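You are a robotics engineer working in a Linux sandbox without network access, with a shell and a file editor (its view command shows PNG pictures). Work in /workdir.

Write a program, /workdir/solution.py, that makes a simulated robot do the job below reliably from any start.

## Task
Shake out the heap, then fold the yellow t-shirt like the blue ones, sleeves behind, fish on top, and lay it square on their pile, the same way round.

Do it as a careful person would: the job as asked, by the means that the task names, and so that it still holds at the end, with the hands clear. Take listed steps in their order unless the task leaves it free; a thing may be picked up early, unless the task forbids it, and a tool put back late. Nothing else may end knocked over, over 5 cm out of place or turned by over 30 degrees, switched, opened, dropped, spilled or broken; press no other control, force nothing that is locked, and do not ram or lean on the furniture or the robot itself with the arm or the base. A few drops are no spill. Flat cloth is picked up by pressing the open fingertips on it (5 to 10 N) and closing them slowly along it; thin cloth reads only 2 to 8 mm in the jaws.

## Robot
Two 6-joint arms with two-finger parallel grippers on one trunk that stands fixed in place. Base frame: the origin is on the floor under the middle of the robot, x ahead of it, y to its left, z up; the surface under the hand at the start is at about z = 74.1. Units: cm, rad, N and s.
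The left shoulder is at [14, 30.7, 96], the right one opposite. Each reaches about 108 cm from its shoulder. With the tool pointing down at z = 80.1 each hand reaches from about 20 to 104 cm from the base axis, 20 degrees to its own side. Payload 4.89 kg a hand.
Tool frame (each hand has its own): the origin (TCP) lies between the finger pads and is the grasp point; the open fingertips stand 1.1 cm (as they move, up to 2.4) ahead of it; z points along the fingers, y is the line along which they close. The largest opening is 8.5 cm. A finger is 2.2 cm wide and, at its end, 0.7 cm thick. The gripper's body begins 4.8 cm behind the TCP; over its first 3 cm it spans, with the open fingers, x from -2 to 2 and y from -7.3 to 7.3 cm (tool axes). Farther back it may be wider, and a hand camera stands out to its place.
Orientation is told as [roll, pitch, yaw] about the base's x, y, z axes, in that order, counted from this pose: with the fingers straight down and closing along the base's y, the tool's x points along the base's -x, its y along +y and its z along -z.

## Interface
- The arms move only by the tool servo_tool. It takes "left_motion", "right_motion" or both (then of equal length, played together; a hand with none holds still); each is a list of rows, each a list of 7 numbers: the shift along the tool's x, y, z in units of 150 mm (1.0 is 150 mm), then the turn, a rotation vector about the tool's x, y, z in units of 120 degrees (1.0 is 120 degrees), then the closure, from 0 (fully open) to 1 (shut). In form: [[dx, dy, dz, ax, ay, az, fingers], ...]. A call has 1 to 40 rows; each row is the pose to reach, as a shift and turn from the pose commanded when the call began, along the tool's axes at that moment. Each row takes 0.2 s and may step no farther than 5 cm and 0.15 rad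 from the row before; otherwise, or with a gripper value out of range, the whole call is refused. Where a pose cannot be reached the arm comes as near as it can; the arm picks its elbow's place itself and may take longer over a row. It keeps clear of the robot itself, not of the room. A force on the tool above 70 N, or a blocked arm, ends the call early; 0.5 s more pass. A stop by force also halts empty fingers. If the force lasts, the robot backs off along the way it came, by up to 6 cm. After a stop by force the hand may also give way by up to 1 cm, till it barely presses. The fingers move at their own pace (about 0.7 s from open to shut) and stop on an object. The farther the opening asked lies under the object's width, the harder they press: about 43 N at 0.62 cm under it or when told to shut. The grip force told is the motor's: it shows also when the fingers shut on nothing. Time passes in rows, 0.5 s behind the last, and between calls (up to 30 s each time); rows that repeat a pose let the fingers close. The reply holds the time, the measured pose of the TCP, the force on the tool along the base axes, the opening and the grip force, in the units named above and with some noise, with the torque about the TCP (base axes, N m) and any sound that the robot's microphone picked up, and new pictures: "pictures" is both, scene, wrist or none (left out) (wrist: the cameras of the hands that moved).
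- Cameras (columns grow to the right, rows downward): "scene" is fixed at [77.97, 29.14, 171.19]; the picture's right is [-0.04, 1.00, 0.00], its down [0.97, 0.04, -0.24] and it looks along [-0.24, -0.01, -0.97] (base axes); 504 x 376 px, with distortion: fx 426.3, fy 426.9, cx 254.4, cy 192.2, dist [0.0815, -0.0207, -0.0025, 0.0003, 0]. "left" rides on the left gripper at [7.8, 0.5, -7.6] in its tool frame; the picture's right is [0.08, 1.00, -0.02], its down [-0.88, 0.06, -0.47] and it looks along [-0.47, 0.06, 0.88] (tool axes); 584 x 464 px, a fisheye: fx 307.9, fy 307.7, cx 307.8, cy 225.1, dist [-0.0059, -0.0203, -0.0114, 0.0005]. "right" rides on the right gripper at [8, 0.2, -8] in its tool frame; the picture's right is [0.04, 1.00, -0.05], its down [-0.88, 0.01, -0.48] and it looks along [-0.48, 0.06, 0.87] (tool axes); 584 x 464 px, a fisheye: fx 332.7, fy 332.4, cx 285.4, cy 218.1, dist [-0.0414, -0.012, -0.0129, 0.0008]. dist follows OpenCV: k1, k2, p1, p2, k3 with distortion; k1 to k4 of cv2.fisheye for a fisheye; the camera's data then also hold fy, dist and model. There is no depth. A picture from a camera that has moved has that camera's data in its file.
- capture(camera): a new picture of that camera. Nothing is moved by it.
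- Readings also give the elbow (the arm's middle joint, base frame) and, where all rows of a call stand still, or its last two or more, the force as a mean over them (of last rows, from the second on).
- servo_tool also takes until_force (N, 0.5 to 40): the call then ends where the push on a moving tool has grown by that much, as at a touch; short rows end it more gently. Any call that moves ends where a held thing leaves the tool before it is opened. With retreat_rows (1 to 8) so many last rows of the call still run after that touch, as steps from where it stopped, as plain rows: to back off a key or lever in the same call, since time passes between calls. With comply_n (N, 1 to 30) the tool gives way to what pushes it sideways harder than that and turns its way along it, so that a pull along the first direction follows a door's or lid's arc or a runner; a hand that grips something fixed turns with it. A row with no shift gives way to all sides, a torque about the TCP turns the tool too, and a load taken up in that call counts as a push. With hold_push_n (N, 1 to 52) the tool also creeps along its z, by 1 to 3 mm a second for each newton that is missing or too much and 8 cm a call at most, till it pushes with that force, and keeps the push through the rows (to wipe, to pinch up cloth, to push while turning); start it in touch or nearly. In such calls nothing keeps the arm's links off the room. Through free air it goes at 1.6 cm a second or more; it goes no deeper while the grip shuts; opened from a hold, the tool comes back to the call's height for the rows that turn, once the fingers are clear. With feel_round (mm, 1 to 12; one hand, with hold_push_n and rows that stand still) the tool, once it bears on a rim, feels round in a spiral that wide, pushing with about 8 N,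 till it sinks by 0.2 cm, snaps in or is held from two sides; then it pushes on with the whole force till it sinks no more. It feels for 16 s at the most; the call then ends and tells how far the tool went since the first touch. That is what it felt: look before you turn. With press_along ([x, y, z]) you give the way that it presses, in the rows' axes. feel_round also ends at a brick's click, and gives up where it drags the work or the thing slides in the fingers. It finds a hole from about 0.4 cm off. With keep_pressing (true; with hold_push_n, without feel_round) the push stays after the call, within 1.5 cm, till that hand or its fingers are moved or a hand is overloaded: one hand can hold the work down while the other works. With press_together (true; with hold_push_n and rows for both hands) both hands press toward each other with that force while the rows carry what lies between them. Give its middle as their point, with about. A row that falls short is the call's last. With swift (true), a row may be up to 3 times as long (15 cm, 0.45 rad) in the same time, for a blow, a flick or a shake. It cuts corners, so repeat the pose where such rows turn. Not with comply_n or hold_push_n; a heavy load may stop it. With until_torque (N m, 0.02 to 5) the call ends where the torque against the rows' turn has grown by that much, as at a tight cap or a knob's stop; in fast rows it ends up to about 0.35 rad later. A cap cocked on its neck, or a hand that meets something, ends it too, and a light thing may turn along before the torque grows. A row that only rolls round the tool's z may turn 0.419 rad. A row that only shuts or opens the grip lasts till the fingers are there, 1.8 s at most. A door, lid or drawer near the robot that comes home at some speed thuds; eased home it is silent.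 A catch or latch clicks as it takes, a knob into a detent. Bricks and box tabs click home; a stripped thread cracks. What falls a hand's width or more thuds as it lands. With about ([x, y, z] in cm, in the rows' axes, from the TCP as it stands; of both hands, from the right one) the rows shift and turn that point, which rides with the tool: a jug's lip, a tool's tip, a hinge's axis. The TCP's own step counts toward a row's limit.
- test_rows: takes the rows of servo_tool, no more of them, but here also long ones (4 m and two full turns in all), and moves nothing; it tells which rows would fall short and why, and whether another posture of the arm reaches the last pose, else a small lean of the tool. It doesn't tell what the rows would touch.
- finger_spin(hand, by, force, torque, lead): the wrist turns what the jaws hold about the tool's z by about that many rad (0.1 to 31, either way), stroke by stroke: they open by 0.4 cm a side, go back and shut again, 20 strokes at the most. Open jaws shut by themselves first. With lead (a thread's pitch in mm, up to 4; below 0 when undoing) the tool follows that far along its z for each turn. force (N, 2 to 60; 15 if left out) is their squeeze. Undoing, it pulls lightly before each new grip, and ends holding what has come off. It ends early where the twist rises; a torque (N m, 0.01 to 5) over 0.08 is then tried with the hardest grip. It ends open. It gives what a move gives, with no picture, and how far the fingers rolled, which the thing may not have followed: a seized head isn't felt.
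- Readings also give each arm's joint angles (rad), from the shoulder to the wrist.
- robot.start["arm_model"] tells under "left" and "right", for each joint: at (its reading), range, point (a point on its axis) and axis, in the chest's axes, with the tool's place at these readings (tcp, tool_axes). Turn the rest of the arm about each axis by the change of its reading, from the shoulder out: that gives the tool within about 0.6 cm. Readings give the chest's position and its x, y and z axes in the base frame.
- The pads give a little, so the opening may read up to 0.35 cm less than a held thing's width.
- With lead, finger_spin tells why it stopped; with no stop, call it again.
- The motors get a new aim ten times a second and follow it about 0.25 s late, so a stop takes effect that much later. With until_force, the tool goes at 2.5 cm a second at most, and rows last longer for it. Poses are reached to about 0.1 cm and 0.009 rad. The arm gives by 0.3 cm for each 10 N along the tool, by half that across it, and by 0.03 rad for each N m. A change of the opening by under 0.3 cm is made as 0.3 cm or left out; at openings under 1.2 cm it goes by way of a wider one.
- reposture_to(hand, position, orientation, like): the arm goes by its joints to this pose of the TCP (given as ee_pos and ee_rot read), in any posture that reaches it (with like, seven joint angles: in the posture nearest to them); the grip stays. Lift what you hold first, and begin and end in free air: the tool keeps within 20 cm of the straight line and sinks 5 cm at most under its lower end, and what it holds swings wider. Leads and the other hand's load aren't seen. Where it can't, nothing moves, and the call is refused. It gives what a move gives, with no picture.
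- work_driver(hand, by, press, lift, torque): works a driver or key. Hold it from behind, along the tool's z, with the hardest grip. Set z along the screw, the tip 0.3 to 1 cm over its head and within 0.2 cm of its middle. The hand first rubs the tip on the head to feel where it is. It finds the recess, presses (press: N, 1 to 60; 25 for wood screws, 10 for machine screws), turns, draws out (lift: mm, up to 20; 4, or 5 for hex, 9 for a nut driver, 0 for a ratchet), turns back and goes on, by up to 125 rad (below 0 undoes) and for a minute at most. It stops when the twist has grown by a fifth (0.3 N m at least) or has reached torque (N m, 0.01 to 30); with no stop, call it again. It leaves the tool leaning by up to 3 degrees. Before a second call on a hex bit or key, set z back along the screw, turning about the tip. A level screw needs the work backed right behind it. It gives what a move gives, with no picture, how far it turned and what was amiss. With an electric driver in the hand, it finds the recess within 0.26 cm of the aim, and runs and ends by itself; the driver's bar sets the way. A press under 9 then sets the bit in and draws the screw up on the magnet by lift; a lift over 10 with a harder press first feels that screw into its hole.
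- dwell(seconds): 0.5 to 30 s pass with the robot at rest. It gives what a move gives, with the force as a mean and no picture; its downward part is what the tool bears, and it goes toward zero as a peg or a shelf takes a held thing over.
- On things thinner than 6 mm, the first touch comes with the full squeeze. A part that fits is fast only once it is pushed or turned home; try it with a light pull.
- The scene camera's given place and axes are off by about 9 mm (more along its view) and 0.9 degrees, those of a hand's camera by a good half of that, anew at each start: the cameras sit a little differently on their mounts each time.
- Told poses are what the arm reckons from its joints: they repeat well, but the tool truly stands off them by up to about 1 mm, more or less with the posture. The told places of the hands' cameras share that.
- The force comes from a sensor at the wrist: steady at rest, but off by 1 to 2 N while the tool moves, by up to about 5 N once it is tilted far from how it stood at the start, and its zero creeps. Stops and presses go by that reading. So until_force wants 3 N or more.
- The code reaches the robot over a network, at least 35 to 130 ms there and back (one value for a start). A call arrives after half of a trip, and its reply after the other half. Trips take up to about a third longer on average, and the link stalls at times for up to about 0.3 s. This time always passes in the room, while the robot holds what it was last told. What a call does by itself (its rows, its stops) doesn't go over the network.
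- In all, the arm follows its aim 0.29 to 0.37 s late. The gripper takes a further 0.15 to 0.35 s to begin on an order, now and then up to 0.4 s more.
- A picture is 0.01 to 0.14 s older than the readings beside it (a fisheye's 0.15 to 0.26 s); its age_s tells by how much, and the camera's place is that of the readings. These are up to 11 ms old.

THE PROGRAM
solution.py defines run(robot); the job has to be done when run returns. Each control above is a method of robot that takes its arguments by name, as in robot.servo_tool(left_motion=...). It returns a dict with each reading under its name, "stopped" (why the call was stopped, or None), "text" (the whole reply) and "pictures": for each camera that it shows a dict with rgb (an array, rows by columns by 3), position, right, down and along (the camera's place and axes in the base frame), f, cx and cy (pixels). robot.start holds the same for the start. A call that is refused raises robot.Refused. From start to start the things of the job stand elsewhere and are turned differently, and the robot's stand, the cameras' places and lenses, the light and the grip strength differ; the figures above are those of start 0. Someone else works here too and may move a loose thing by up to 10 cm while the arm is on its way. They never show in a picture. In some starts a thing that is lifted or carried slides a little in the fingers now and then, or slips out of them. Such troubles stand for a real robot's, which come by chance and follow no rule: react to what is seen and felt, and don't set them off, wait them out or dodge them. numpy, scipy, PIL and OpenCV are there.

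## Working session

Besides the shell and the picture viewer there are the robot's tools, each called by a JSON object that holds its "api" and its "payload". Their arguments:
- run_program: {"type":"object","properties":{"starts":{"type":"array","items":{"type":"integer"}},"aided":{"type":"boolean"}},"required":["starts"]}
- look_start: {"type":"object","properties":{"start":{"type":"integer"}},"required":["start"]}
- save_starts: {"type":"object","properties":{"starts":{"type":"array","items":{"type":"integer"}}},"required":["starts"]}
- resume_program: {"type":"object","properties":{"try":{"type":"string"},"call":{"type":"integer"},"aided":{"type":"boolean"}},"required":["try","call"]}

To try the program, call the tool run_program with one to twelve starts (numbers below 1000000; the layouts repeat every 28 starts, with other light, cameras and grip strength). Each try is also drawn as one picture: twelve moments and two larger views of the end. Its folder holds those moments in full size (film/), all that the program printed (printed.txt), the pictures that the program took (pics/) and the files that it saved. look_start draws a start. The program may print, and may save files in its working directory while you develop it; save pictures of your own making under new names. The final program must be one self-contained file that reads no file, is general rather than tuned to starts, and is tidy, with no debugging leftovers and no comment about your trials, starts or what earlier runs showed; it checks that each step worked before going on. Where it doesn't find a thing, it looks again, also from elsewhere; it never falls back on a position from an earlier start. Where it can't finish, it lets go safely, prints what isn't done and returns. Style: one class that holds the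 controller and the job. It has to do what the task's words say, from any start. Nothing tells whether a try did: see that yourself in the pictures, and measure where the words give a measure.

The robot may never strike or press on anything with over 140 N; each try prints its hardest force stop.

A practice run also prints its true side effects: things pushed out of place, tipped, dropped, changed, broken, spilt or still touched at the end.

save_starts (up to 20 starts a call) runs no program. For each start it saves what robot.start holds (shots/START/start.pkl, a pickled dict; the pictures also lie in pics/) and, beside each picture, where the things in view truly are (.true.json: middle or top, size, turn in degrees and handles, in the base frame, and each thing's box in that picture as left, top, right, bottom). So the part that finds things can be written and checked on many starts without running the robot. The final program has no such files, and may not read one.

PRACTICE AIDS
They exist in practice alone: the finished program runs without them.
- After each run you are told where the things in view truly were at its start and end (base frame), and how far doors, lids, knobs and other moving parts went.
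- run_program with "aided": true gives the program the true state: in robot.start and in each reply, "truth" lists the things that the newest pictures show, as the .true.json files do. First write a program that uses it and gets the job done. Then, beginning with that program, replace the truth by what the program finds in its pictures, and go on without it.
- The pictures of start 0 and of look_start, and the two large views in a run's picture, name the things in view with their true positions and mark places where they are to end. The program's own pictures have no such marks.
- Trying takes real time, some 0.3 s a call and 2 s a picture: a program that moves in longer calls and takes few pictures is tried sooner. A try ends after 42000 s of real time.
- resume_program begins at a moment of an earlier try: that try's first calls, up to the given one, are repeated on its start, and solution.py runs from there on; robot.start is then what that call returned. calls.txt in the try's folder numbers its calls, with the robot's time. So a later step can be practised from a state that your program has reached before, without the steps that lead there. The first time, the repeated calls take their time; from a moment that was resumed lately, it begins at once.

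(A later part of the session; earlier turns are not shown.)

```bash
cd /workdir && cat src/b_survey.py src/c_pinch.py
```

```text
    # ---------------------------------------------------------------- the table and the pile

    def survey(self):
        """Finds the table's colour, near edge and height, and the pile."""
        spots = {LEFT: self.base[LEFT][:2] + [54.0, 0.0], RIGHT: self.base[RIGHT][:2] + [52.0, 38.0]}
        self.move({hand: [self.viewpoint(hand, spots[hand], 42.0)] * 3 for hand in HANDS})
        pictures = {hand: self.picture(hand) for hand in HANDS}
        for hand in HANDS:
            self.white[hand] = self.table_colour(pictures[hand], spots[hand] + [8.0, 8.0])
        self.find_edge(pictures.values())
        self.move({RIGHT: self.rest_pose()})
        self.table = self.touch(self.bare_spot(pictures[LEFT]), 5.5)
        self.find_edge(pictures.values())
        for picture in (pictures[RIGHT], pictures[LEFT], None):
            self.pile = self.pile_in(picture or self.picture(RIGHT), self.spot(30.0, 45.0), 45.0, 4.0)
            if self.pile:
                break
        else:
            raise RuntimeError("the pile of blue t-shirts was not found")
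        self.locate_pile()
        self.pile["height"] = self.touch(self.pile["centre"], 8.5) - self.table
        self.note("touch", self.pile["height"])
        self.pile["height"] = 4.2
        self.calibrate()
        self.locate_pile()
        self.find_obstacles()

    def table_colour(self, picture, middle):
        steps = np.arange(-18.0, 18.0)
        points = np.stack(np.meshgrid(middle[0] + steps, middle[1] + steps, [self.table]), -1).reshape(-1, 3)
        column, row, seen = self.project(picture, points)
        colours = picture["rgb"][row[seen].astype(int), column[seen].astype(int)].astype(float)
        palest = colours.min(1)
        pale = colours[palest >= np.percentile(palest, 60)]
        unclipped = pale[pale.max(1) < 252]
        return np.median(unclipped if len(unclipped) > 40 else pale, axis=0)

    def find_edge(self, pictures):
        """The table's near edge is the line with the clearest step from dark floor to pale top."""
        slants = np.radians(np.arange(-30, 30.1, 0.5))
        depths = np.arange(20.0, 66.0, 0.25)
        score = 0
        for picture in pictures:
            paleness = np.log(cv2.GaussianBlur(picture["rgb"].min(2).astype(np.float32), (0, 0), 1) + 10)
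            y = picture["position"][1] + np.arange(-30.0, 30.0)
            x = depths[None, :, None] - np.tan(slants)[:, None, None] * (y - 25.0)
            column, row, seen = self.project(picture, np.stack(np.broadcast_arrays(x, y, self.table), -1))
            level = ndimage.map_coordinates(paleness, [row, column], order=1)
            score = score + (np.clip(level[:, 4:] - level[:, :-4], -0.4, 0.4) * (seen[:, 4:] & seen[:, :-4])).sum(2)
        slant, depth = np.unravel_index(np.argmax(score), score.shape)
        self.ahead = heading(slants[slant])
        self.side = left_of(self.ahead)
        on_edge = np.array([depths[depth + 2], 25.0])
        self.origin = on_edge + self.side * ((self.base[RIGHT][:2] - on_edge) @ self.side)

    def bare_spot(self, picture):
        spots, tints, seen = self.top_view(picture, self.spot(20.0, self.offset(self.base[LEFT][:2])), 32.0, 0.0, 0.5)
        bare = seen & (np.abs(tints[..., :2]).max(2) < 0.2) & (tints[..., 2] > -0.7) & (self.depth(spots) > 0)
        room = ndimage.distance_transform_edt(np.pad(ndimage.binary_closing(bare), 1))[1:-1, 1:-1]
        return spots[np.unravel_index(np.argmax(room), room.shape)]

    def touch(self, spot, height):
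        """Lowers the left fingertips from this height until they touch, and tells at which z they did."""
        low = self.within_reach(LEFT, self.over(spot, height, closure=0.5))[0]
        self.move({LEFT: [self.moved(low, rise=14.0), low]})
        self.move({LEFT: self.moved(low, rise=-5.9)}, pace=0.15, until_force=5)
        if not self.reading["stopped"]:
            raise RuntimeError("the height of the table or the pile could not be felt")
        felt = self.pose(LEFT)[2] - self.fingertips(self.gap(LEFT)) - 0.05
        self.move({LEFT: self.moved(self.pose(LEFT), rise=20.0)})
        return felt

    def pile_in(self, picture, middle, half, height):
        """The top blue shirt as the picture shows it, or None."""
        spots, tints, _ = self.top_view(picture, middle, half, height - LOFT - 0.7)
        blue = ndimage.binary_opening(self.is_blue(tints) & (tints[..., 2] > -1.3), iterations=2)
        shirt = ndimage.binary_fill_holes(self.largest(blue & (self.depth(spots) > -3)))
        fish = self.largest(self.is_red(tints) & shirt)
        if shirt.sum() * CELL ** 2 < 200 or fish.sum() * CELL ** 2 < 10:
            return None
        centre, _, angle = cv2.minAreaRect(spots[shirt].astype(np.float32))
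        along = max((heading(np.radians(angle + quarter)) for quarter in (0, 90)),
                    key=lambda direction: np.ptp(spots[shirt] @ direction))
        redness = np.clip(tints[..., 0], 0, 0.5) * ndimage.binary_dilation(fish, iterations=4)
        return dict(centre=np.array(centre), along=along * np.sign(along @ self.ahead), height=height,
                    length=np.ptp(spots[shirt] @ along), width=np.ptp(spots[shirt] @ left_of(along)),
                    fish=np.tensordot(redness, spots, 2) / redness.sum())

    def calibrate(self):
        """Sights the pile's fish from several sides, to learn how the left camera really sits."""
        face = self.pile["height"] - LOFT
        for _ in range(3):
            sightings = []
            for yaw, height in ((0.0, 36.0), (-1.6, 30.0), (-1.6, 17.0), (0.0, 17.0), (1.6, 17.0), (1.6, 30.0)):
                picture = self.look_from(LEFT, self.viewpoint(LEFT, self.pile["fish"], height, yaw))
                spots, tints, _ = self.top_view(picture, self.pile["fish"], 18.0, face, 0.1)
                fish = ndimage.binary_dilation(self.largest(self.is_red(tints)), iterations=8)
                rim = ndimage.binary_dilation(fish, iterations=8) & ~fish
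                if fish.sum() > 1500 and self.is_blue(tints)[rim].mean() > 0.85:
                    redness = np.clip(tints[..., 0], 0, 0.5) * fish
                    self.pile["fish"] = np.tensordot(redness, spots, 2) / redness.sum()
                    place = np.array([*self.pile["fish"], self.table + face])
                    sightings.append((picture, np.array(self.project(picture, place)[:2])))
            if len(sightings) < 3:
                continue

            def misfit(guess):
                errors = [np.array(self.project(picture, np.append(guess[:2], place[2]), guess[2:])[:2]) - pixel
                          for picture, pixel in sightings]
                return np.concatenate([*errors, 0.4 * guess[2:] / [0.4, 0.4, 0.8, 0.006, 0.006, 0.006]])

            fit = optimize.least_squares(misfit, [*place[:2], *np.zeros(6)], x_scale=[1] * 5 + [0.02] * 3)
            self.note("calib", len(sightings), fit.x.round(3).tolist(), np.abs(fit.fun).max())
            if np.abs(fit.fun).max() < 3.0:
                self.mount_error = fit.x[2:]
                return

    def locate_pile(self):
        for height, yaw in ((36.0, 0.0), (44.0, -0.6), (44.0, 0.6)):
            picture = self.look_from(LEFT, self.viewpoint(LEFT, self.pile["fish"], height, yaw))
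            pile = self.pile_in(picture, self.pile["fish"], 32.0, self.pile["height"])
            if pile:
                self.pile = pile
                self.note("pile", self.pile)
                return
        raise RuntimeError("the pile of blue t-shirts was not found")

    def find_obstacles(self):
        """Notes the edges of what else stands at the back of the table."""
        middle = self.spot(48.0, self.pile_border() + 12.0)
        picture = self.look_from(LEFT, self.viewpoint(LEFT, middle, 44.0, bearing(self.ahead)))
        spots, tints, seen = self.top_view(picture, middle, 30.0, 0.0, 0.5)
        shirts = ndimage.binary_dilation(self.is_yellow(tints) | self.is_blue(tints) | ~seen, iterations=9)
        edges = ndimage.gaussian_gradient_magnitude(tints[..., 2], 1.0) > 0.055
        self.obstacles = spots[edges & ~shirts & (self.depth(spots) > 35.0)]

    def on_pile(self, spots):
        """Spots as seen from the pile's middle: to its left, and toward its collar."""
        return (spots - self.pile["centre"]) @ np.transpose([left_of(self.pile["along"]), self.pile["along"]])

    def off_pile(self, spots):
        """How far the spots lie outside the pile."""
        beyond = np.abs(self.on_pile(spots)) - [self.pile["width"] / 2, self.pile["length"] / 2]
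        return np.linalg.norm(np.maximum(beyond, 0), axis=-1)

    def ground(self, spot, margin=0.0):
        """The height of what lies under a spot: the pile's or none."""
        return self.pile["height"] * (self.off_pile(np.asarray(spot)[:2]) <= margin)

    def pile_border(self):
        """The offset at which the free part of the table begins."""
        pile = self.pile
        return self.offset(pile["centre"]) + 0.5 * (
            pile["length"] * abs(pile["along"] @ self.side) + pile["width"] * abs(pile["along"] @ self.ahead))


    # ---------------------------------------------------------------- the shirt's outline

    def cloth_in(self, picture, middle, height=0.6):
        """The yellow shirt as the picture shows it on the table, or None."""
        spots, tints, seen = self.top_view(picture, middle, 48.0, height)
        on_table = self.depth(spots) > -0.5
        overhanging = (self.depth(spots) > -8) & (tints[..., 1] > 0.55) & (tints[..., 1] > 2.2 * tints[..., 0])
        yellow = ndimage.binary_opening(self.is_yellow(tints) & (on_table | overhanging))
        red = ndimage.binary_opening(self.is_red(tints) & on_table)
        between = (ndimage.binary_dilation(yellow, iterations=4) & ndimage.binary_dilation(red, iterations=4)
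                   & (tints[..., 0] + tints[..., 1] > 0.35))
        labels, count = ndimage.label(yellow | red | between)
        bright = np.bincount(labels[yellow & (tints[..., 2] > -1.0)], minlength=1)
        if bright.max() * CELL ** 2 < 60:
            return None
        mask = ndimage.binary_fill_holes(labels == np.argmax(bright))
        contours, _ = cv2.findContours(mask.astype(np.uint8), cv2.RETR_EXTERNAL, cv2.CHAIN_APPROX_NONE)
        cells = max(contours, key=len)[:, 0]
        outline = resampled(ndimage.gaussian_filter1d(spots[cells[:, 1], cells[:, 0]], 1.5, axis=0, mode="wrap"), 0.4)
        if cv2.contourArea(outline.astype(np.float32), True) > 0:
            outline = outline[::-1]
        blue = ndimage.binary_opening(self.is_blue(tints) & (tints[..., 2] > -1.3), iterations=3)
        return dict(spots=spots[mask], outline=outline, area=mask.sum() * CELL ** 2, centre=spots[mask].mean(0),
                    fish=spots[red & mask], blue=spots[blue & on_table], picture=picture)

    def find_cloth(self, near, height=0.6):
        """Looks for the yellow shirt from above, first at this spot, until it is in the middle of the view."""
        border = self.pile_border()
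        elsewhere = [self.spot(25.0, border + 25.0), self.spot(25.0, border - 5.0), self.spot(35.0, border + 55.0)]
        for _ in range(7):
            picture = self.look_from(LEFT, self.viewpoint(LEFT, near, 44.0, bearing(self.ahead)),
                                     right=self.rest_pose())
            cloth = self.cloth_in(picture, near, height)
            if cloth and distance(cloth["centre"], near) < 9:
                return cloth
            if not cloth and not elsewhere:
                break
            near = cloth["centre"] if cloth else elsewhere.pop(0)
        raise RuntimeError("the yellow t-shirt was not found on the table")

    @staticmethod
    def shows_fish(cloth):
        return len(cloth["fish"]) * CELL ** 2 > 3

    @staticmethod
    def fitted(frame, points, outline):
        """The frame near this one that brings the points of the shirt onto the outline."""
        dense = resampled(outline, 0.1)
        normals = np.gradient(ndimage.gaussian_filter1d(dense, 5, axis=0), axis=0)[:, ::-1] * [10, -10]
        tree, scale = cKDTree(dense), frame[3]
        for spread in np.repeat([2.0, 1.0, 0.5], 4):
            spots = placed(frame, points)
            misses, nearest = tree.query(spots)
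            normal, arm = normals[nearest], spots - frame[:2]
            slopes = np.column_stack([normal, (normal * left_of(arm.T).T).sum(1), (normal * arm).sum(1)])
            weight = 1 / (1 + (misses / spread) ** 2)
            errors = ((dense[nearest] - spots) * normal).sum(1)
            frame = frame + np.linalg.lstsq(np.vstack([slopes * weight[:, None], np.diag([0.1, 0.1, 1.0, 60.0])]),
                                            [*(errors * weight), 0, 0, 0, 60.0 * (scale - frame[3])], rcond=None)[0]
        return frame

    @staticmethod
    def misfit(frame, line, outline):
        """How far a stretch of the shirt's edge lies from the outline, on average."""
        return np.minimum(cKDTree(outline).query(placed(frame, resampled(line, 0.4)))[0], 3.0).mean()

    def match(self, cloth, line):
        """The frame in which this stretch of the shirt's edge best follows the outline, and its misfit."""
        outline, scale = cloth["outline"], self.pile["length"] / FOLDED_LENGTH
        points = resampled(line, 0.4 / scale)
        windows = outline[(np.arange(len(outline))[:, None] + np.arange(len(points))) % len(outline)] @ [1, 1j]
        model = scale * (points - points.mean(0)) @ [1, 1j]
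        middles = windows.mean(1)
        turns = np.exp(1j * np.angle((windows - middles[:, None]) @ model.conj()))
        hems = middles - turns * scale * (points.mean(0) @ [1, 1j])
        rough = np.abs(windows - middles[:, None] - turns[:, None] * model).mean(1)
        starts = np.flatnonzero(rough == ndimage.minimum_filter1d(rough, 9, mode="wrap"))
        frames = [self.fitted(np.array([hems[start].real, hems[start].imag, np.angle(1j * turns[start]), scale]),
                              points, outline) for start in starts[np.argsort(rough[starts])[:6]]]
        return min(((frame, self.misfit(frame, line, outline)) for frame in frames), key=lambda fit: fit[1])

    def find_top(self, cloth):
        """The frame of the shirt's top, from its shoulders and one sleeve, and its misfit."""
        line = np.array([*both_sides(HALF_SHIRT[:3]), SLEEVE_TIP, CUFF, ARMPIT, (ARMPIT + HEM_CORNER) / 2])
        return min((self.match(cloth, stretch) for stretch in (line, line[::-1] * [-1, 1])), key=lambda fit: fit[1])

    def find_body(self, cloth):
        """The frame of the shirt lying open, from all of its edge but the sleeves, and its misfit."""
        body, top = both_sides(HALF_SHIRT[:4:-1])[::-1], both_sides(HALF_SHIRT[:3])
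        frame = self.match(cloth, body)[0]
        frame = self.fitted(frame, np.vstack([resampled(body, 0.4), resampled(top, 0.4)]), cloth["outline"])
        return frame, max(self.misfit(frame, line, cloth["outline"]) for line in (body, top))

    @staticmethod
    def edge(cloth, frame, point, way):
        """How far the cloth extends this way from a point of the shirt; 0 if it is not there."""
        away = unplaced(frame, cloth["outline"]) - point
        reaches = away[np.abs(away @ left_of(way)) < 0.8] @ way
        return reaches.max() if len(reaches) else 0.0

    # ---------------------------------------------------------------- taking hold and letting go

    def is_clear(self, pose):
        """Whether the camera and the knuckles stay off the table and the pile."""
        corners = np.array([[10.0, 2.3, -6.6], [10.0, -2.3, -6.6], [0.0, 6.5, -4.0], [0.0, -6.5, -4.0]])
        return all(corner[2] > self.table + self.ground(corner, 1.5) + 0.6
                   for corner in pose[:3] + corners @ self.axes(pose).T)

    def grip_pose(self, grip, gap, rise=0.0, rub=0.0):
        """A pose of a pinch: one fingertip pins the cloth at the root, the other is this far from it."""
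        scoop = 0.7 * grip["thickness"] / grip["gap"]
        height = grip["ground"] + 0.05 + 1.1 * np.sin(np.linalg.norm(grip["lean"])) + scoop * (gap / 2 + 0.7) + rise
        return self.tips_over(grip["root"] - gap / 2 * grip["sweep"] + rub * left_of(grip["sweep"]), height,
                              grip["yaw"], grip["lean"] + scoop * grip["sweep"], gap)

    def plan_grip(self, hand, root, inward, gap, yaw_near=0.0, thickness=0.3, tilt=0.0, play=0.0):
        """A pinch that sweeps an edge of the cloth inward (give or take play) against the root, or None."""
        low, high = YAW_RANGE[hand]
        for swerve in sorted(np.arange(-play, play + 0.01, 0.2), key=abs):
            sweep = heading(bearing(inward) + swerve)
            if self.ground(root - gap * sweep, 1.6) > self.ground(root, 1.6):
                continue
            wanted = yaw_near + wrapped(bearing(sweep) - np.pi / 2 - yaw_near, np.pi)
            for yaw in (turn for turn in wanted + np.array([0, -np.pi, np.pi]) if low <= turn <= high):
                toward = heading(yaw) * np.sign(heading(yaw) @ (heading(yaw_near) if tilt else self.outward(hand, root)))
                for lean in np.arange(tilt, 0.71, 0.05):
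                    grip = dict(root=root, sweep=sweep, gap=gap, yaw=yaw, lean=lean * toward, thickness=thickness,
                                ground=self.ground(root, 1.6))
                    poses = [self.grip_pose(grip, opening) for opening in (gap, 0.0)]
                    if all(self.within_reach(hand, pose, most=0)[1] > 0.3 and self.is_clear(pose) for pose in poses):
                        return grip
        return None

    def pinch(self, grips):
        """Sets the open fingertips down, closes them along the cloth and lifts a little; tells whether they hold."""
        if not all(grips.values()):
            return False
        above, ways = {}, {}
        for hand, grip in grips.items():
            gap = grip["gap"]
            apart = 6.0 * SIDE[hand] * self.side * (len(grips) - 1)
            above[hand] = [self.moved(self.grip_pose(grip, gap, 20.0), apart), self.grip_pose(grip, gap, 8.0)]
            ways[hand] = [self.grip_pose(grip, gap, rise) for rise in (3.0, 0.8, 0.0)]
            ways[hand] += [self.grip_pose(grip, gap * share, rub=0.06 * (-1) ** count)
                           for count, share in enumerate((0.8, 0.6, 0.4, 0.2, 0.0, 0.0, 0.0))]
            ways[hand] += [self.grip_pose(grip, 0.0, rise) for rise in (0.15, 1.5)]
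        return self.move(above) and self.carry(ways)

    def carry(self, ways, **options):
        """Moves hands that hold the cloth; tells whether they arrived with it."""
        return self.move(ways, **options) and all(self.holds(hand) for hand in ways)

    def let_go(self, directions, gap=3.0, stroke=2.5):
        """Opens the hands and draws them off in these directions, which strokes down the edges they held."""
        ways = {}
        for hand, direction in directions.items():
            pose = self.moved(self.pose(hand), closure=1 - gap / FULL_GAP)
            dip = abs(self.axes(pose)[2, 1]) * gap / 2
            ways[hand] = [self.moved(pose, by * direction, dip + rise) for by, rise in (
                (0.15, 0.0), (0.3, 0.0), (0.5, 0.0), (0.9, 0.0), (0.5 + stroke / 2, 0.1), (stroke, 0.6),
                (stroke + 1, 3.5), (stroke + 1, 12.0))]
        self.move(ways)

    def put_down(self):
        """After a mishap: opens the hands, lowering the shirt onto the table first if it hangs from one."""
        high = [hand for hand in HANDS if self.holds(hand) and self.pose(hand)[2] > self.table + 14.0][:1]
        for hand in HANDS:
            if hand not in high and self.closure[hand] > 0:
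                self.set_jaws(hand, 0.4)
                pose = self.pose(hand)
                self.move({hand: self.moved(pose, -4.0 * pose[4:6], max(0.0, self.table + 22.0 - pose[2]))})
        spot = self.hanging_spot() + 10.0 * self.side
        for hand in high:
            aside = {RIGHT: self.rest_pose(), LEFT: self.over(self.base[LEFT][:2] + [45.0, 30.0], 35.0)}
            self.move({other: aside[other] for other in HANDS if other != hand})
            yaw = bearing(self.outward(hand, spot))
            self.move({hand: [self.over(spot - 5.0 * self.side, 50.0, yaw, closure=1.0),
                              self.over(spot, 13.0, yaw, closure=1.0)]})
            self.set_jaws(hand, 0.0)
            self.move({hand: self.moved(self.pose(hand), -3.0 * heading(yaw), 15.0)})
        return spot
```

```bash
cd /workdir && cat src/d_air.py
```

```text
    # ---------------------------------------------------------------- shaking out

    def hanging_spot(self):
        """A spot well over the table that both hands reach, as far from the pile as they can."""
        offset = self.pile_border() + 15.0
        while distance(self.spot(24.0, offset), self.base[RIGHT][:2]) > 87.0:
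            offset -= 1.0
        return self.spot(24.0, offset)

    def side_pose(self, hand, place, swerve, back=0.0, closure=0.0):
        """The hand nearly level, pointing at the place from so far back."""
        yaw = bearing(self.outward(hand, self.hanging_spot())) + swerve
        tilt = (1.2 if hand == LEFT else 1.33) - 0.008 * back
        return np.array([*(place[:2] - back * heading(yaw)), place[2], yaw, *(tilt * heading(yaw)), closure])

    def silhouette(self, picture):
        """The hanging shirt in a picture: its mask, and its shading within the mask."""
        tints = self.tints(picture)
        mask = ndimage.binary_fill_holes(self.largest(ndimage.binary_opening(self.is_yellow(tints))))
        shading = np.clip(tints[..., 2] - np.median(tints[..., 2][mask]), -0.7, 0.7) if mask.any() else 0.0
        return cv2.GaussianBlur(np.dstack([mask, 1.5 * shading * mask]).astype(np.float32), (0, 0), 1.5)

    def sample(self, picture, image, points):
        column, row, _ = self.project(picture, points.reshape(len(points), -1, 3))
        values = cv2.remap(image, column.astype(np.float32), row.astype(np.float32), cv2.INTER_LINEAR)
        return values.reshape(*points.shape[:-1], -1)

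    def low_ends(self, picture, silhouette, top):
        """The lowest ends of the hanging shirt, put on the upright plane through top that faces the camera."""
        across = np.array([*left_of(unit((top - picture["position"])[:2])), 0.0])
        drops = np.arange(12.0, min(58.0, top[2] - self.table - 12), CELL)
        plane = top + np.arange(-20, 20, CELL)[:, None, None] * across - drops[None, :, None] * UP
        mask = self.sample(picture, silhouette, plane)[..., 0] > 0.5
        lowest = ndimage.gaussian_filter1d((mask * np.arange(len(drops))).max(1).astype(float), 2.0)
        ends = (lowest == ndimage.maximum_filter1d(lowest, 21)) & (lowest > max(lowest.max() - 1.5 / CELL, 0))
        return [plane[column, np.flatnonzero(mask[column])[-1]] for column in np.flatnonzero(ends & mask.any(1))]

    def lowest_tip(self, pictures, top):
        """Where to take the hanging shirt's lowest end. Its range is that at which the pictures agree on it."""
        silhouettes = [self.silhouette(picture) for picture in pictures]
        camera = np.array(pictures[1]["position"])
        found = []
        for end in self.low_ends(pictures[1], silhouettes[1], top):
            ray = unit(end - camera)
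            aside, above = np.meshgrid(np.arange(-3.6, 3.7, CELL), np.arange(-1.4, 4.1, CELL))
            patch = aside[..., None] * unit([*left_of(ray[:2]), 0.0]) + above[..., None] * UP
            weight = np.exp(-(aside ** 2 + (above - 1) ** 2) / 10)
            scales = 1 + np.arange(-16, 16, 0.4) / distance(end, camera)
            points = camera + scales[:, None, None, None] * (end + patch - camera)
            looks = [self.sample(picture, image, points) for picture, image in zip(pictures, silhouettes)]
            cost = sum(np.sqrt((np.square(look - looks[1]).sum(-1) * weight).sum((1, 2)) / weight.sum())
                       for look in looks)
            best = np.argmin(cost)
            held = (looks[1][best, ..., 0] > 0.5) & (above < 2.0) & (np.abs(aside) < 2.6)
            tip = points[best][held].mean(0) + UP * (1.7 - above[held].mean())
            found.append((cost[best] + 0.1 * tip[2], tip))
        return min(found, key=lambda entry: entry[0])[1] if found else None

    def take_lowest(self, hand, holder):
        """The free hand looks at the hanging shirt from three sides and takes its lowest end."""
        swerves = list(LOOKING_SWERVES[hand])
        eye = np.array([*self.hanging_spot(), self.pose(hand)[2]])
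        for attempt in range(2):
            top = self.pose(holder)[:3]
            pictures = []
            for swerve in swerves:
                if pictures or attempt:
                    self.move({hand: [self.side_pose(hand, eye, swerve, 24.0)] * 2}, pace=6.0, swift=True)
                pictures.append(self.picture(hand))
                ends = self.low_ends(pictures[-1], self.silhouette(pictures[-1]), top)
                if ends:
                    eye = eye + UP * (min(end[2] for end in ends) - pictures[-1]["position"][2])
                    eye[2] = max(eye[2], self.table + 20.0)
                if not self.holds(holder):
                    return False
            swerves.reverse()
            tip = self.lowest_tip(pictures, top)
            if tip is None or tip[2] < self.table + 17.0:
                continue
            easiest = -0.6 if hand == LEFT else 0.0
            inward = 0.5 * np.sin(bearing(top - tip) - bearing(self.outward(hand, top)) - easiest)
            self.note("tip", hand, tip.round(1), inward)
            for swerve, deep in ((easiest + inward, 0.4), (easiest - 0.6 * np.sign(inward), 1.0)):
                way = [self.side_pose(hand, tip, swerve, back, 0.15) for back in (11.0, 1.5, -deep)]
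                way += [self.moved(way[-1], rise=0.12 * (row % 2), closure=1.0) for row in range(1, 7)]
                if self.carry({hand: way}):
                    return self.holds(holder)
                self.move({hand: self.side_pose(hand, tip, swerve, 14.0)})
        return False

    def hanging_pose(self, hand, height=72.0, back=0.0):
        """The hand holding the shirt up over the hanging spot."""
        spot = self.hanging_spot()
        toward = self.outward(hand, spot)
        if hand == LEFT:
            return self.over(spot + back * self.side, height, -0.7, 0.7 * heading(bearing(toward) - 0.03 * back), 1.0)
        return self.over(spot - (2.0 + back) * toward, height - 2.0, bearing(toward), (1.05 - 0.02 * back) * toward, 1.0)

    def watching_pose(self, hand, height):
        return self.side_pose(hand, np.array([*self.hanging_spot(), self.table + height]), LOOKING_SWERVES[hand][0], 24.0)

    def hand_over(self, giver, taker):
        """Raises the end that the taker holds, and lets the shirt hang from it alone."""
        ways = {giver: self.hanging_pose(giver, 55.0, 16.0), taker: self.hanging_pose(taker, 57.0, 5.0)}
        if not self.move(ways) or not self.holds(taker):
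            return False
        opened = [self.moved(self.hanging_pose(giver, 55.0, back), closure=0.0) for back in (16.2, 16.4, 16.6, 17.0, 26.0)]
        waiting = [self.hanging_pose(taker, height, 5.0) for height in (57.2, 57.4, 57.6, 58.0, 64.0)]
        self.move({giver: opened + [self.watching_pose(giver, 29.0)] * 2, taker: waiting + [self.hanging_pose(taker)] * 2})
        return self.holds(taker)

    def hang_by_two_ends(self):
        """From a hold of the left hand, the hands in turn take the lowest end, until they hold two far corners."""
        holder, taker = LEFT, RIGHT
        self.move({LEFT: [self.moved(self.pose(LEFT), rise=22.0), self.hanging_pose(LEFT)],
                   RIGHT: [self.watching_pose(RIGHT, 35.0)] * 2})
        for turn in range(4):
            if turn and not self.hand_over(taker, holder):
                return None
            if not self.holds(holder) or not self.take_lowest(taker, holder):
                return None
            span = distance(self.pose(LEFT)[:3], self.pose(RIGHT)[:3])
            self.note("span", span)
            if span > 1.83 * self.pile["length"]:
                break
            holder, taker = taker, holder
        return span

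    def shake(self):
        strokes = [(-3.0, 5.0), (0.0, -6.0), (-3.0, 5.0), (0.0, -6.0), (-3.0, 5.0), (0.0, 0.0)]
        return self.carry({hand: [self.moved(self.pose(hand), by * self.ahead, rise) for by, rise in strokes]
                           for hand in HANDS}, pace=14.0, swift=True)

    def lay_away(self, span):
        """Shakes the shirt between the hands and lays it down with its free edge toward the robot."""
        offset = self.pile_border() + 4.0 + span / 2
        stations = ((14.0, 46.0), (3.0, 37.0), (7.0, 31.5), (34.0, 6.0), (37.0, 4.0))
        ways = {hand: [self.over(self.spot(depth, offset + SIDE[hand] * span / 2), height,
                                 bearing(self.ahead) - 1.4 * SIDE[hand], closure=1.0) for depth, height in stations]
                for hand in HANDS}
        for pose in ways[RIGHT]:
            while not self.is_clear(self.within_reach(RIGHT, pose)[0]):
                pose[2] += 0.5
        if not (self.carry({hand: ways[hand][0] for hand in HANDS}) and self.shake()
                and self.carry({hand: ways[hand][1:] for hand in HANDS})):
            return self.put_down()
        self.let_go({LEFT: unit(self.ahead + self.side), RIGHT: -self.side}, gap=5.0)
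        return self.spot(24.0, offset)

    def take_heap(self, heap):
        """The left hand takes the top of the heap."""
        spot = self.find_cloth(heap["centre"], 4.0)["centre"]
        for height in (6.2, 4.2, 2.7):
            pose = self.over(spot, self.ground(spot, 4.0) + height, closure=0.35)
            self.move({LEFT: self.moved(pose, rise=12.0)})
            shutting = [self.moved(pose, rise=rise, closure=1.0) for rise in (0.15, 0.3, 0.45, 0.6, 0.75, 4.0)]
            if self.carry({LEFT: [pose, *shutting]}):
                return True
        return False

    def take_edge(self, cloth, spots):
        """The left hand takes the cloth's edge at the first of these spots that it can get at."""
        for spot in spots:
            spot = min(cloth["outline"], key=lambda point: distance(point, spot))
            inward = unit(cloth["spots"][np.linalg.norm(cloth["spots"] - spot, axis=1) < 4.0].mean(0) - spot)
            grip = self.plan_grip(LEFT, spot + 2.5 * inward, inward, 4.0, play=0.6)
            if grip:
                return self.pinch({LEFT: grip})
        return self.take_heap(cloth)

    @staticmethod
    def corners(cloth):
        """The points that stick out from the cloth's outline, the farthest first."""
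        radius = np.linalg.norm(cloth["outline"] - cloth["centre"], axis=1)
        peaks = np.flatnonzero(radius == ndimage.maximum_filter1d(radius, 31, mode="wrap"))
        return cloth["outline"][peaks[np.argsort(-radius[peaks])]]

    def shake_out(self, cloth, spots):
        """Lifts the shirt, shakes it between two far corners and lays it down; tells where it then lies."""
        if not (self.take_heap(cloth) if cloth["area"] < 450 else self.take_edge(cloth, spots)):
            self.put_down()
            return cloth["centre"]
        span = self.hang_by_two_ends()
        return self.lay_away(span + 2.5) if span else self.put_down()
```

```bash
cd /workdir && cat src/e_flat.py
```

```text
    # ---------------------------------------------------------------- laying flat

    def folding_place(self):
        """The frame in which the open shirt lies clear of all else, collar toward the robot, in reach of both hands."""
        scale = self.pile["length"] / FOLDED_LENGTH
        outline = resampled(both_sides(HALF_SHIRT), 2.0)
        handled = {LEFT: [HEM_CORNER, -HEM_CORNER], RIGHT: [[-6.3, 2.5], [-6.3, 38.0], [-14.0, -4.0]]}
        obstacles = cKDTree(self.obstacles)
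        found = []
        for angle in np.pi - np.arange(0.0, 0.56, 0.05):
            for depth in (4.0, 6.0, 8.0):
                for offset in self.pile_border() + np.arange(10.0, 30.0):
                    frame = np.array([*self.spot(0.0, offset), angle, scale])
                    frame[:2] += self.ahead * (depth - self.depth(placed(frame, outline)).min())
                    spots = placed(frame, outline)
                    room = min(self.off_pile(spots).min(), obstacles.query(spots)[0].min() - 4.0)
                    stretch = sum(max(0.0, np.linalg.norm(placed(frame, points) - self.base[hand], axis=1).max() - 90.0) ** 2
                                  for hand, points in handled.items())
                    found.append((stretch + 200 * max(0.0, 4.5 - room) + 3 * max(0.0, 8.0 - room) - 2 * depth, frame))
        return min(found, key=lambda entry: entry[0])[1]

    def lay_by_shoulders(self, cloth, frame):
        """Takes both shoulders, shakes the shirt and lays it open at the folding place; tells where it then lies."""
        goal = self.folding_place()
        up = heading(frame[2])
        roots = {}
        for hand in HANDS:
            shoulder = np.array([self.hold * SIDE[hand], SHOULDER[1]])
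            roots[hand] = placed(frame, shoulder + [0.0, self.edge(cloth, frame, shoulder, [0, 1]) - 2.6])
        grips = {hand: self.plan_grip(hand, roots[hand], -up, 4.0, bearing(SIDE[hand] * left_of(up)), play=1.4)
                 for hand in HANDS}
        self.note("grips", grips)
        if not self.pinch(grips):
            self.put_down()
            return cloth["centre"]
        half = (distance(roots[LEFT], roots[RIGHT]) + 1.2) / 2 / goal[3]

        def station(hand, y, height):
            yaw = np.clip(grips[hand]["yaw"] + wrapped(goal[2] - frame[2]), *YAW_RANGE[hand])
            pose = self.tips_over(placed(goal, [half * SIDE[hand], y]), height * goal[3], yaw)
            for _ in range(3):
                lean = self.within_reach(hand, pose)[0][4:6]
                pose = self.tips_over(placed(goal, [half * SIDE[hand], y]), height * goal[3], yaw, lean)
            while not self.is_clear(pose):
                pose[2] += 0.3
            return pose

        first = -8.0
        while first < 6.0 and min(self.within_reach(hand, station(hand, first, 39.0))[1] for hand in HANDS) < -0.05:
            first += 1.0
        stations = [(first, 39.0), (first + 3.0, 35.0), *self.middle, (34.0, 3.5), (36.5, 1.0)]
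        self.note("first", first, goal)
        if not (self.carry({hand: station(hand, 16.0, 47.0) for hand in HANDS}) and self.shake()
                and self.carry({hand: [station(hand, *place) for place in stations] for hand in HANDS})):
            return self.put_down()
        self.let_go({hand: heading(goal[2]) for hand in HANDS})
        return placed(goal, NAPE / 2)

    def flaw(self, cloth, frame):
        """By how much the worst corner of the open shirt is turned in or out of place."""
        corners = np.array([SLEEVE_TIP, HEM_CORNER])
        return cKDTree(cloth["outline"]).query(placed(frame, [*corners, *corners * [-1, 1]]))[0].max()

    def spread_out(self, near):
        """Shakes the shirt out until it lies open and face down at the folding place; gives it and its frame."""
        lays = 0
        for attempt in range(14):
            cloth = self.find_cloth(near)
            pile = self.pile_in(cloth["picture"], self.pile["centre"], 30.0, self.pile["height"])
            if pile and pile["width"] > self.pile["width"] - 1 and distance(pile["fish"], self.pile["fish"]) > 3.0:
                self.locate_pile()
            body, body_misfit = self.find_body(cloth)
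            top, top_misfit = self.find_top(cloth)
            frame = body if body_misfit < 1.1 else top if top_misfit < 0.85 else None
            self.note("LOOK", attempt, lays, "body", round(body_misfit, 2), "top", round(top_misfit, 2), "flaw", round(self.flaw(cloth, body), 1), "area", round(cloth["area"]), "fish", self.shows_fish(cloth))
            if frame is None or lays == 3 or heading(frame[2]) @ self.ahead > 0:
                near, lays = self.shake_out(cloth, np.roll(self.corners(cloth)[:3], attempt, axis=0)), 0
            elif self.shows_fish(cloth):
                # Held by its other side, the shirt comes to lie on its other face.
                sleeve = (SHOULDER + SLEEVE_TIP) / 2
                near, lays = self.shake_out(cloth, placed(frame, np.array([sleeve, SHOULDER]) * [-1, 1])), 0
            elif lays and body_misfit < 0.65 + 0.15 * lays and self.flaw(cloth, body) < 2.0 + 2.0 * lays:
                return cloth, body
            else:
                near, lays = self.lay_by_shoulders(cloth, frame), lays + 1
        raise RuntimeError("the yellow t-shirt could not be laid open")
```

```bash
cd /workdir && cat src/f_fold.py src/z_run.py; cat dev/x3.py dev/harness.py dev/mk.sh
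```

```text
    # ---------------------------------------------------------------- folding and stacking

    def turn_in(self, cloth, frame, side, y, crease, hold, height):
        """The left hand takes the shirt's side edge at y, hold deep, and turns it over the crease onto the back."""
        width = self.edge(cloth, frame, [0.0, y], [side, 0])
        inward = side * left_of(heading(frame[2]))
        grip = self.plan_grip(LEFT, placed(frame, [side * (width - hold), y]), inward, hold + 1.2, play=0.6)
        if not self.pinch({LEFT: grip}):
            return False
        radius = max(width - hold - crease, 1.0)
        way = [self.tips_over(placed(frame, [side * (crease + radius * np.cos(angle)), y]),
                              height + (1.2 + 0.28 * radius) * np.sin(angle), grip["yaw"],
                              grip["lean"] - 0.16 * angle * inward) for angle in (0.8, 1.4, 2.0, 2.6, np.pi)]
        if not self.carry({LEFT: way}):
            return False
        self.let_go({LEFT: inward}, gap=2.5, stroke=3.5)
        return True

    def fold_sides(self, cloth, frame):
        """Folds both sides with their sleeves onto the back. Gives the shirt as it then lies, or None."""
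        half = self.pile["width"] / 2 / frame[3]
        for side, height in ((-1, 1.3), (1, 1.8)):
            for y, crease, hold, drop in ((3.0, half - 1.0, 2.0, 1.2), (29.0, half - 0.6, 2.8, height)):
                for attempt in range(3):
                    if self.edge(cloth, frame, [0.0, y], [side, 0]) < half + 2.2:
                        break
                    if attempt == 2:
                        return None
                    if not self.turn_in(cloth, frame, side, y, crease, hold, drop):
                        self.put_down()
                    cloth = self.find_cloth(placed(frame, NAPE / 2))
                    self.note("EDGES", [[round(float(self.edge(cloth, frame, [0, y], [s, 0])), 1) for y in range(2, 40, 5)] for s in (-1, 1)])
        widths = [self.edge(cloth, frame, [0.0, y], [side, 0]) for side in (-1, 1) for y in range(5, 38, 4)]
        return cloth if np.abs(np.subtract(widths, half)).max() < 2.6 else None

    def pair_grips(self, roots, inward, gaps, thickness):
        """Pinches for both hands side by side, leaning away from each other."""
        across = unit(roots[LEFT] - roots[RIGHT])
        return {hand: self.plan_grip(hand, roots[hand], inward, gaps[hand], bearing(-SIDE[hand] * across), thickness,
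                                     SPLAY, 0.4) for hand in HANDS}

    def fold_hem(self, cloth, frame):
        """Takes the hem by its corners and folds it up to the shoulders; tells whether the hands did so."""
        up = heading(frame[2])
        roots = {}
        for hand in HANDS:
            x = SIDE[hand] * max(self.edge(cloth, frame, [0.0, 4.0], [SIDE[hand], 0]) - 2.4, 6.4)
            roots[hand] = np.array([x, 2.8 - self.edge(cloth, frame, [x, 0.0], [0, -1])])
        grips = self.pair_grips({hand: placed(frame, roots[hand]) for hand in HANDS}, up, dict.fromkeys(HANDS, 4.0), 0.5)
        self.note("grips", roots, grips)
        if not self.pinch(grips):
            return False
        half = min((roots[LEFT][0] - roots[RIGHT][0]) / 2 + 0.2, 7.2)
        ways = {}
        for hand, grip in grips.items():
            goal = np.array([SIDE[hand] * half, SHOULDER[1] - 2.8])
            ways[hand] = [self.tips_over(placed(frame, roots[hand] + share * (goal - roots[hand])), height, grip["yaw"],
                                         grip["lean"] - 0.45 * share * up)
                          for share, height in ((0.12, 6.0), (0.35, 10.0), (0.6, 10.0), (0.85, 6.5), (1.0, 2.6))]
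        if not self.carry(ways):
            return False
        self.let_go(dict.fromkeys(HANDS, up), gap=2.5, stroke=3.5)
        return True

    def packet_of(self, cloth, up):
        """The folded shirt's middle, the way to its collar, its width and its length."""
        def box(angle):
            axes = np.array([left_of(heading(angle)), heading(angle)])
            return (*np.percentile(cloth["spots"] @ axes.T, [4, 96], axis=0), axes)

        low, high, axes = min((box(bearing(up) + turn) for turn in np.arange(-0.4, 0.41, 0.01)),
                              key=lambda entry: np.prod(entry[1] - entry[0]))
        low, high = low - (high - low) * 0.043, high + (high - low) * 0.043
        high[1] = np.percentile(cloth["spots"] @ axes[1], 99.8)
        return dict(centre=(low + high) / 2 @ axes, along=axes[1], width=high[0] - low[0], length=high[1] - low[1])

    def is_folded(self, packet):
        return max(abs(packet[size] - self.pile[size]) for size in ("width", "length")) < 3.5

    def lay_on_pile(self, packet):
        """Takes the folded shirt by its shoulders, all layers together, and lays it on the pile with its face up."""
        up, length, hold = packet["along"], packet["length"], 5.8
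        across = left_of(up) * np.sign(left_of(up) @ self.side)
        half = max(packet["width"] / 2 - 2.7, 6.6)
        roots = {hand: packet["centre"] + (length / 2 - hold) * up + SIDE[hand] * half * across for hand in HANDS}
        grips = self.pair_grips(roots, -up, dict.fromkeys(HANDS, hold + 0.8), 0.9)
        self.note("grips", grips)
        if not self.pinch(grips):
            return False
        hang, along = length - hold, self.pile["along"]
        turn = wrapped(bearing(left_of(along)) - bearing(across))
        ways = {}
        for hand, grip in grips.items():
            goal = self.pile["centre"] + (length / 2 - hold + 0.7) * along + SIDE[hand] * half * left_of(along)
            ways[hand] = [self.tips_over(roots[hand] - back * hang * up, grip["ground"] + height, grip["yaw"], grip["lean"])
                          for back, height in ((0.1, 8.0), (0.4, hang - 1.0), (0.7, hang + 8.0))]
            ways[hand] += [self.tips_over(goal - back * hang * along, self.pile["height"] + height, grip["yaw"] + turn,
                                          -SPLAY * SIDE[hand] * left_of(along))
                           for back, height in ((1.15, hang + 5.0), (1.15, hang + 4.0), (1.15, hang + 3.0),
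                                                (1.12, hang), (0.77, 0.82 * hang), (0.35, 0.5 * hang), (0.0, 2.0))]
        if not self.carry(ways):
            return False
        self.let_go(dict.fromkeys(HANDS, along), gap=3.5, stroke=5.5)
        return True

    def stacking_error(self, cloth, packet):
        """How far the worst corner of the folded shirt lies from the pile's, across or along."""
        def corners(box):
            return box["centre"] + np.array([[1, 1], [1, -1], [-1, 1], [-1, -1]]) / 2 @ [
                box["width"] * left_of(box["along"]), box["length"] * box["along"]]

        return np.abs(self.on_pile(corners(packet)) - self.on_pile(corners(self.pile))).max()

    def fold_and_stack(self, cloth, frame):
        """Tells whether the open shirt has come to lie folded and square on the pile."""
        cloth = self.fold_sides(cloth, frame)
        if not cloth or not self.fold_hem(cloth, frame):
            return False
        self.move({RIGHT: self.rest_pose()})
        self.locate_pile()
        packet = self.packet_of(self.find_cloth(placed(frame, 0.75 * NAPE), 1.2), heading(frame[2]))
        self.note("PACKET", packet)
        for allowed in (1.8, 2.1, 2.4):
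            if not self.is_folded(packet) or not self.lay_on_pile(packet):
                return False
            cloth = self.find_cloth(self.pile["centre"], self.pile["height"] + 1.2)
            packet = self.packet_of(cloth, self.pile["along"])
            self.note("STACKED", packet, self.stacking_error(cloth, packet), self.robot.truth)
            if not self.shows_fish(cloth):
                return False
            if self.stacking_error(cloth, packet) < allowed:
                return True
        return False

    def run(self):
        try:
            self.survey()
            near = self.spot(28.0, self.pile_border() + 20.0)
            for _ in range(3):
                if self.fold_and_stack(*self.spread_out(near)):
                    print("The yellow t-shirt lies folded on the pile.")
                    return
                near = self.put_down()
            print("Not done: the yellow t-shirt does not lie neatly folded on the pile.")
        except (RuntimeError, self.robot.Refused) as trouble:
            if self.pile:
                self.put_down()
            print(f"Not done: the yellow t-shirt is not folded and stacked, as {trouble}.")


def run(robot):
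    ShirtFolder(robot).run()
class Dev(ShirtFolder):
    def __init__(s,r):
        super().__init__(r); k=int(abs(r.start['pictures']['left']['f'])*1000)
        s.hold=(14.0,15.8)[k%2]; s.middle=([(20.0,25.0),(21.5,16.5)],[])[k//2%2]
    def dev(s):
        s.note('VARIANT',s.hold,s.middle); s.run()


# ================= development harness =================
import time as _time, pickle as _pickle, traceback as _tb
class _Proxy:
    def __init__(s,robot):
        s.r=robot; s.start=robot.start; s.Refused=robot.Refused; s.n=0; s.t0=_time.time(); s.f=open('log.txt','w'); s.truth=None; s.pics=0; s.job=None; s.blue=None; s.states={}; s.take(robot.start)
    def note(s,*a): print(*a,file=s.f,flush=True)
    def take(s,rep):
        s.truth=None
        for t in rep.get('truth') or []:
            if 'yellow' in t['name']: s.truth=t
            elif 'blue' in t['name'] and (s.blue is None or t['centre'][2]>s.blue['centre'][2]-.5): s.blue=t
    def __getattr__(s,name):
        fn=getattr(s.r,name)
        def call(**kw):
            who='<'.join([f.name for f in _tb.extract_stack()[::-1] if f.name not in('call','move','carry','picture','look_from')][:2])
            rep=fn(**kw); s.n+=1
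            if name=='capture':
                s.take(rep); s.pics+=1; t=s.truth
                s.note(f"[{s.n}] pic#{s.pics} {kw['camera']} {who}",t and (t['own_corners'],t['neck'],t['lies_open']))
            elif 'left_ee_pos' in rep:
                s.note(f"[{s.n}] {who} rows={max([len(v) for v in kw.values() if isinstance(v,list)]+[0])} t={rep['time']} real={_time.time()-s.t0:.0f}",*[f"| {h[0]} {np.round(rep[h+'_ee_pos'],1).tolist()} Fz {rep[h+'_ft_force'][2]} gap {rep[h+'_finger_gap']}" for h in HANDS if h+'_motion' in kw],'STOP '+rep['stopped'] if rep['stopped'] else '')
                extra=[l for l in rep['text'].split('\n') if not l.startswith(('time','left_','right_','chest','left joints','right joints','stopped','pictures','truth'))]
                if extra: s.note('    TEXT',extra)
            if s.job is not None:
                s.states[s.n]=_pickle.loads(_pickle.dumps(dict({k:v for k,v in s.job.__dict__.items() if k not in('robot','reading','note')},_truth=s.truth,_blue=s.blue,_pic=s.pics if name=='capture' else None,_reading={k:v for k,v in s.job.reading.items() if k!='pictures'})))
            return rep
        return call
def run(robot):
    p=_Proxy(robot)
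    if '_STATE' in globals():
        import base64; job=Dev.__new__(Dev); job.__dict__.update({k:v for k,v in _pickle.loads(base64.b64decode(_STATE)).items() if k[0]!='_'}); job.robot=p; job.reading=robot.start
    else: job=Dev(p)
    job.note=p.note; p.job=job
    try: job.dev()
    except Exception: p.note(_tb.format_exc()); print('EXC',_tb.format_exc()[-200:])
    _pickle.dump(p.states,open('states.pkl','wb'))
#!/bin/bash
# mk.sh dev/xN.py [run call]
cd /workdir; cat src/[a-y]_*.py dev/harness.py $1 > solution.py
if [ -n "$2" ]; then python3 -c "
import pickle,base64
print('_STATE=',base64.b64encode(pickle.dumps(pickle.load(open('runs/$2/states.pkl','rb'))[$3])))" >> solution.py; fi
python3 -m py_compile solution.py; date
```

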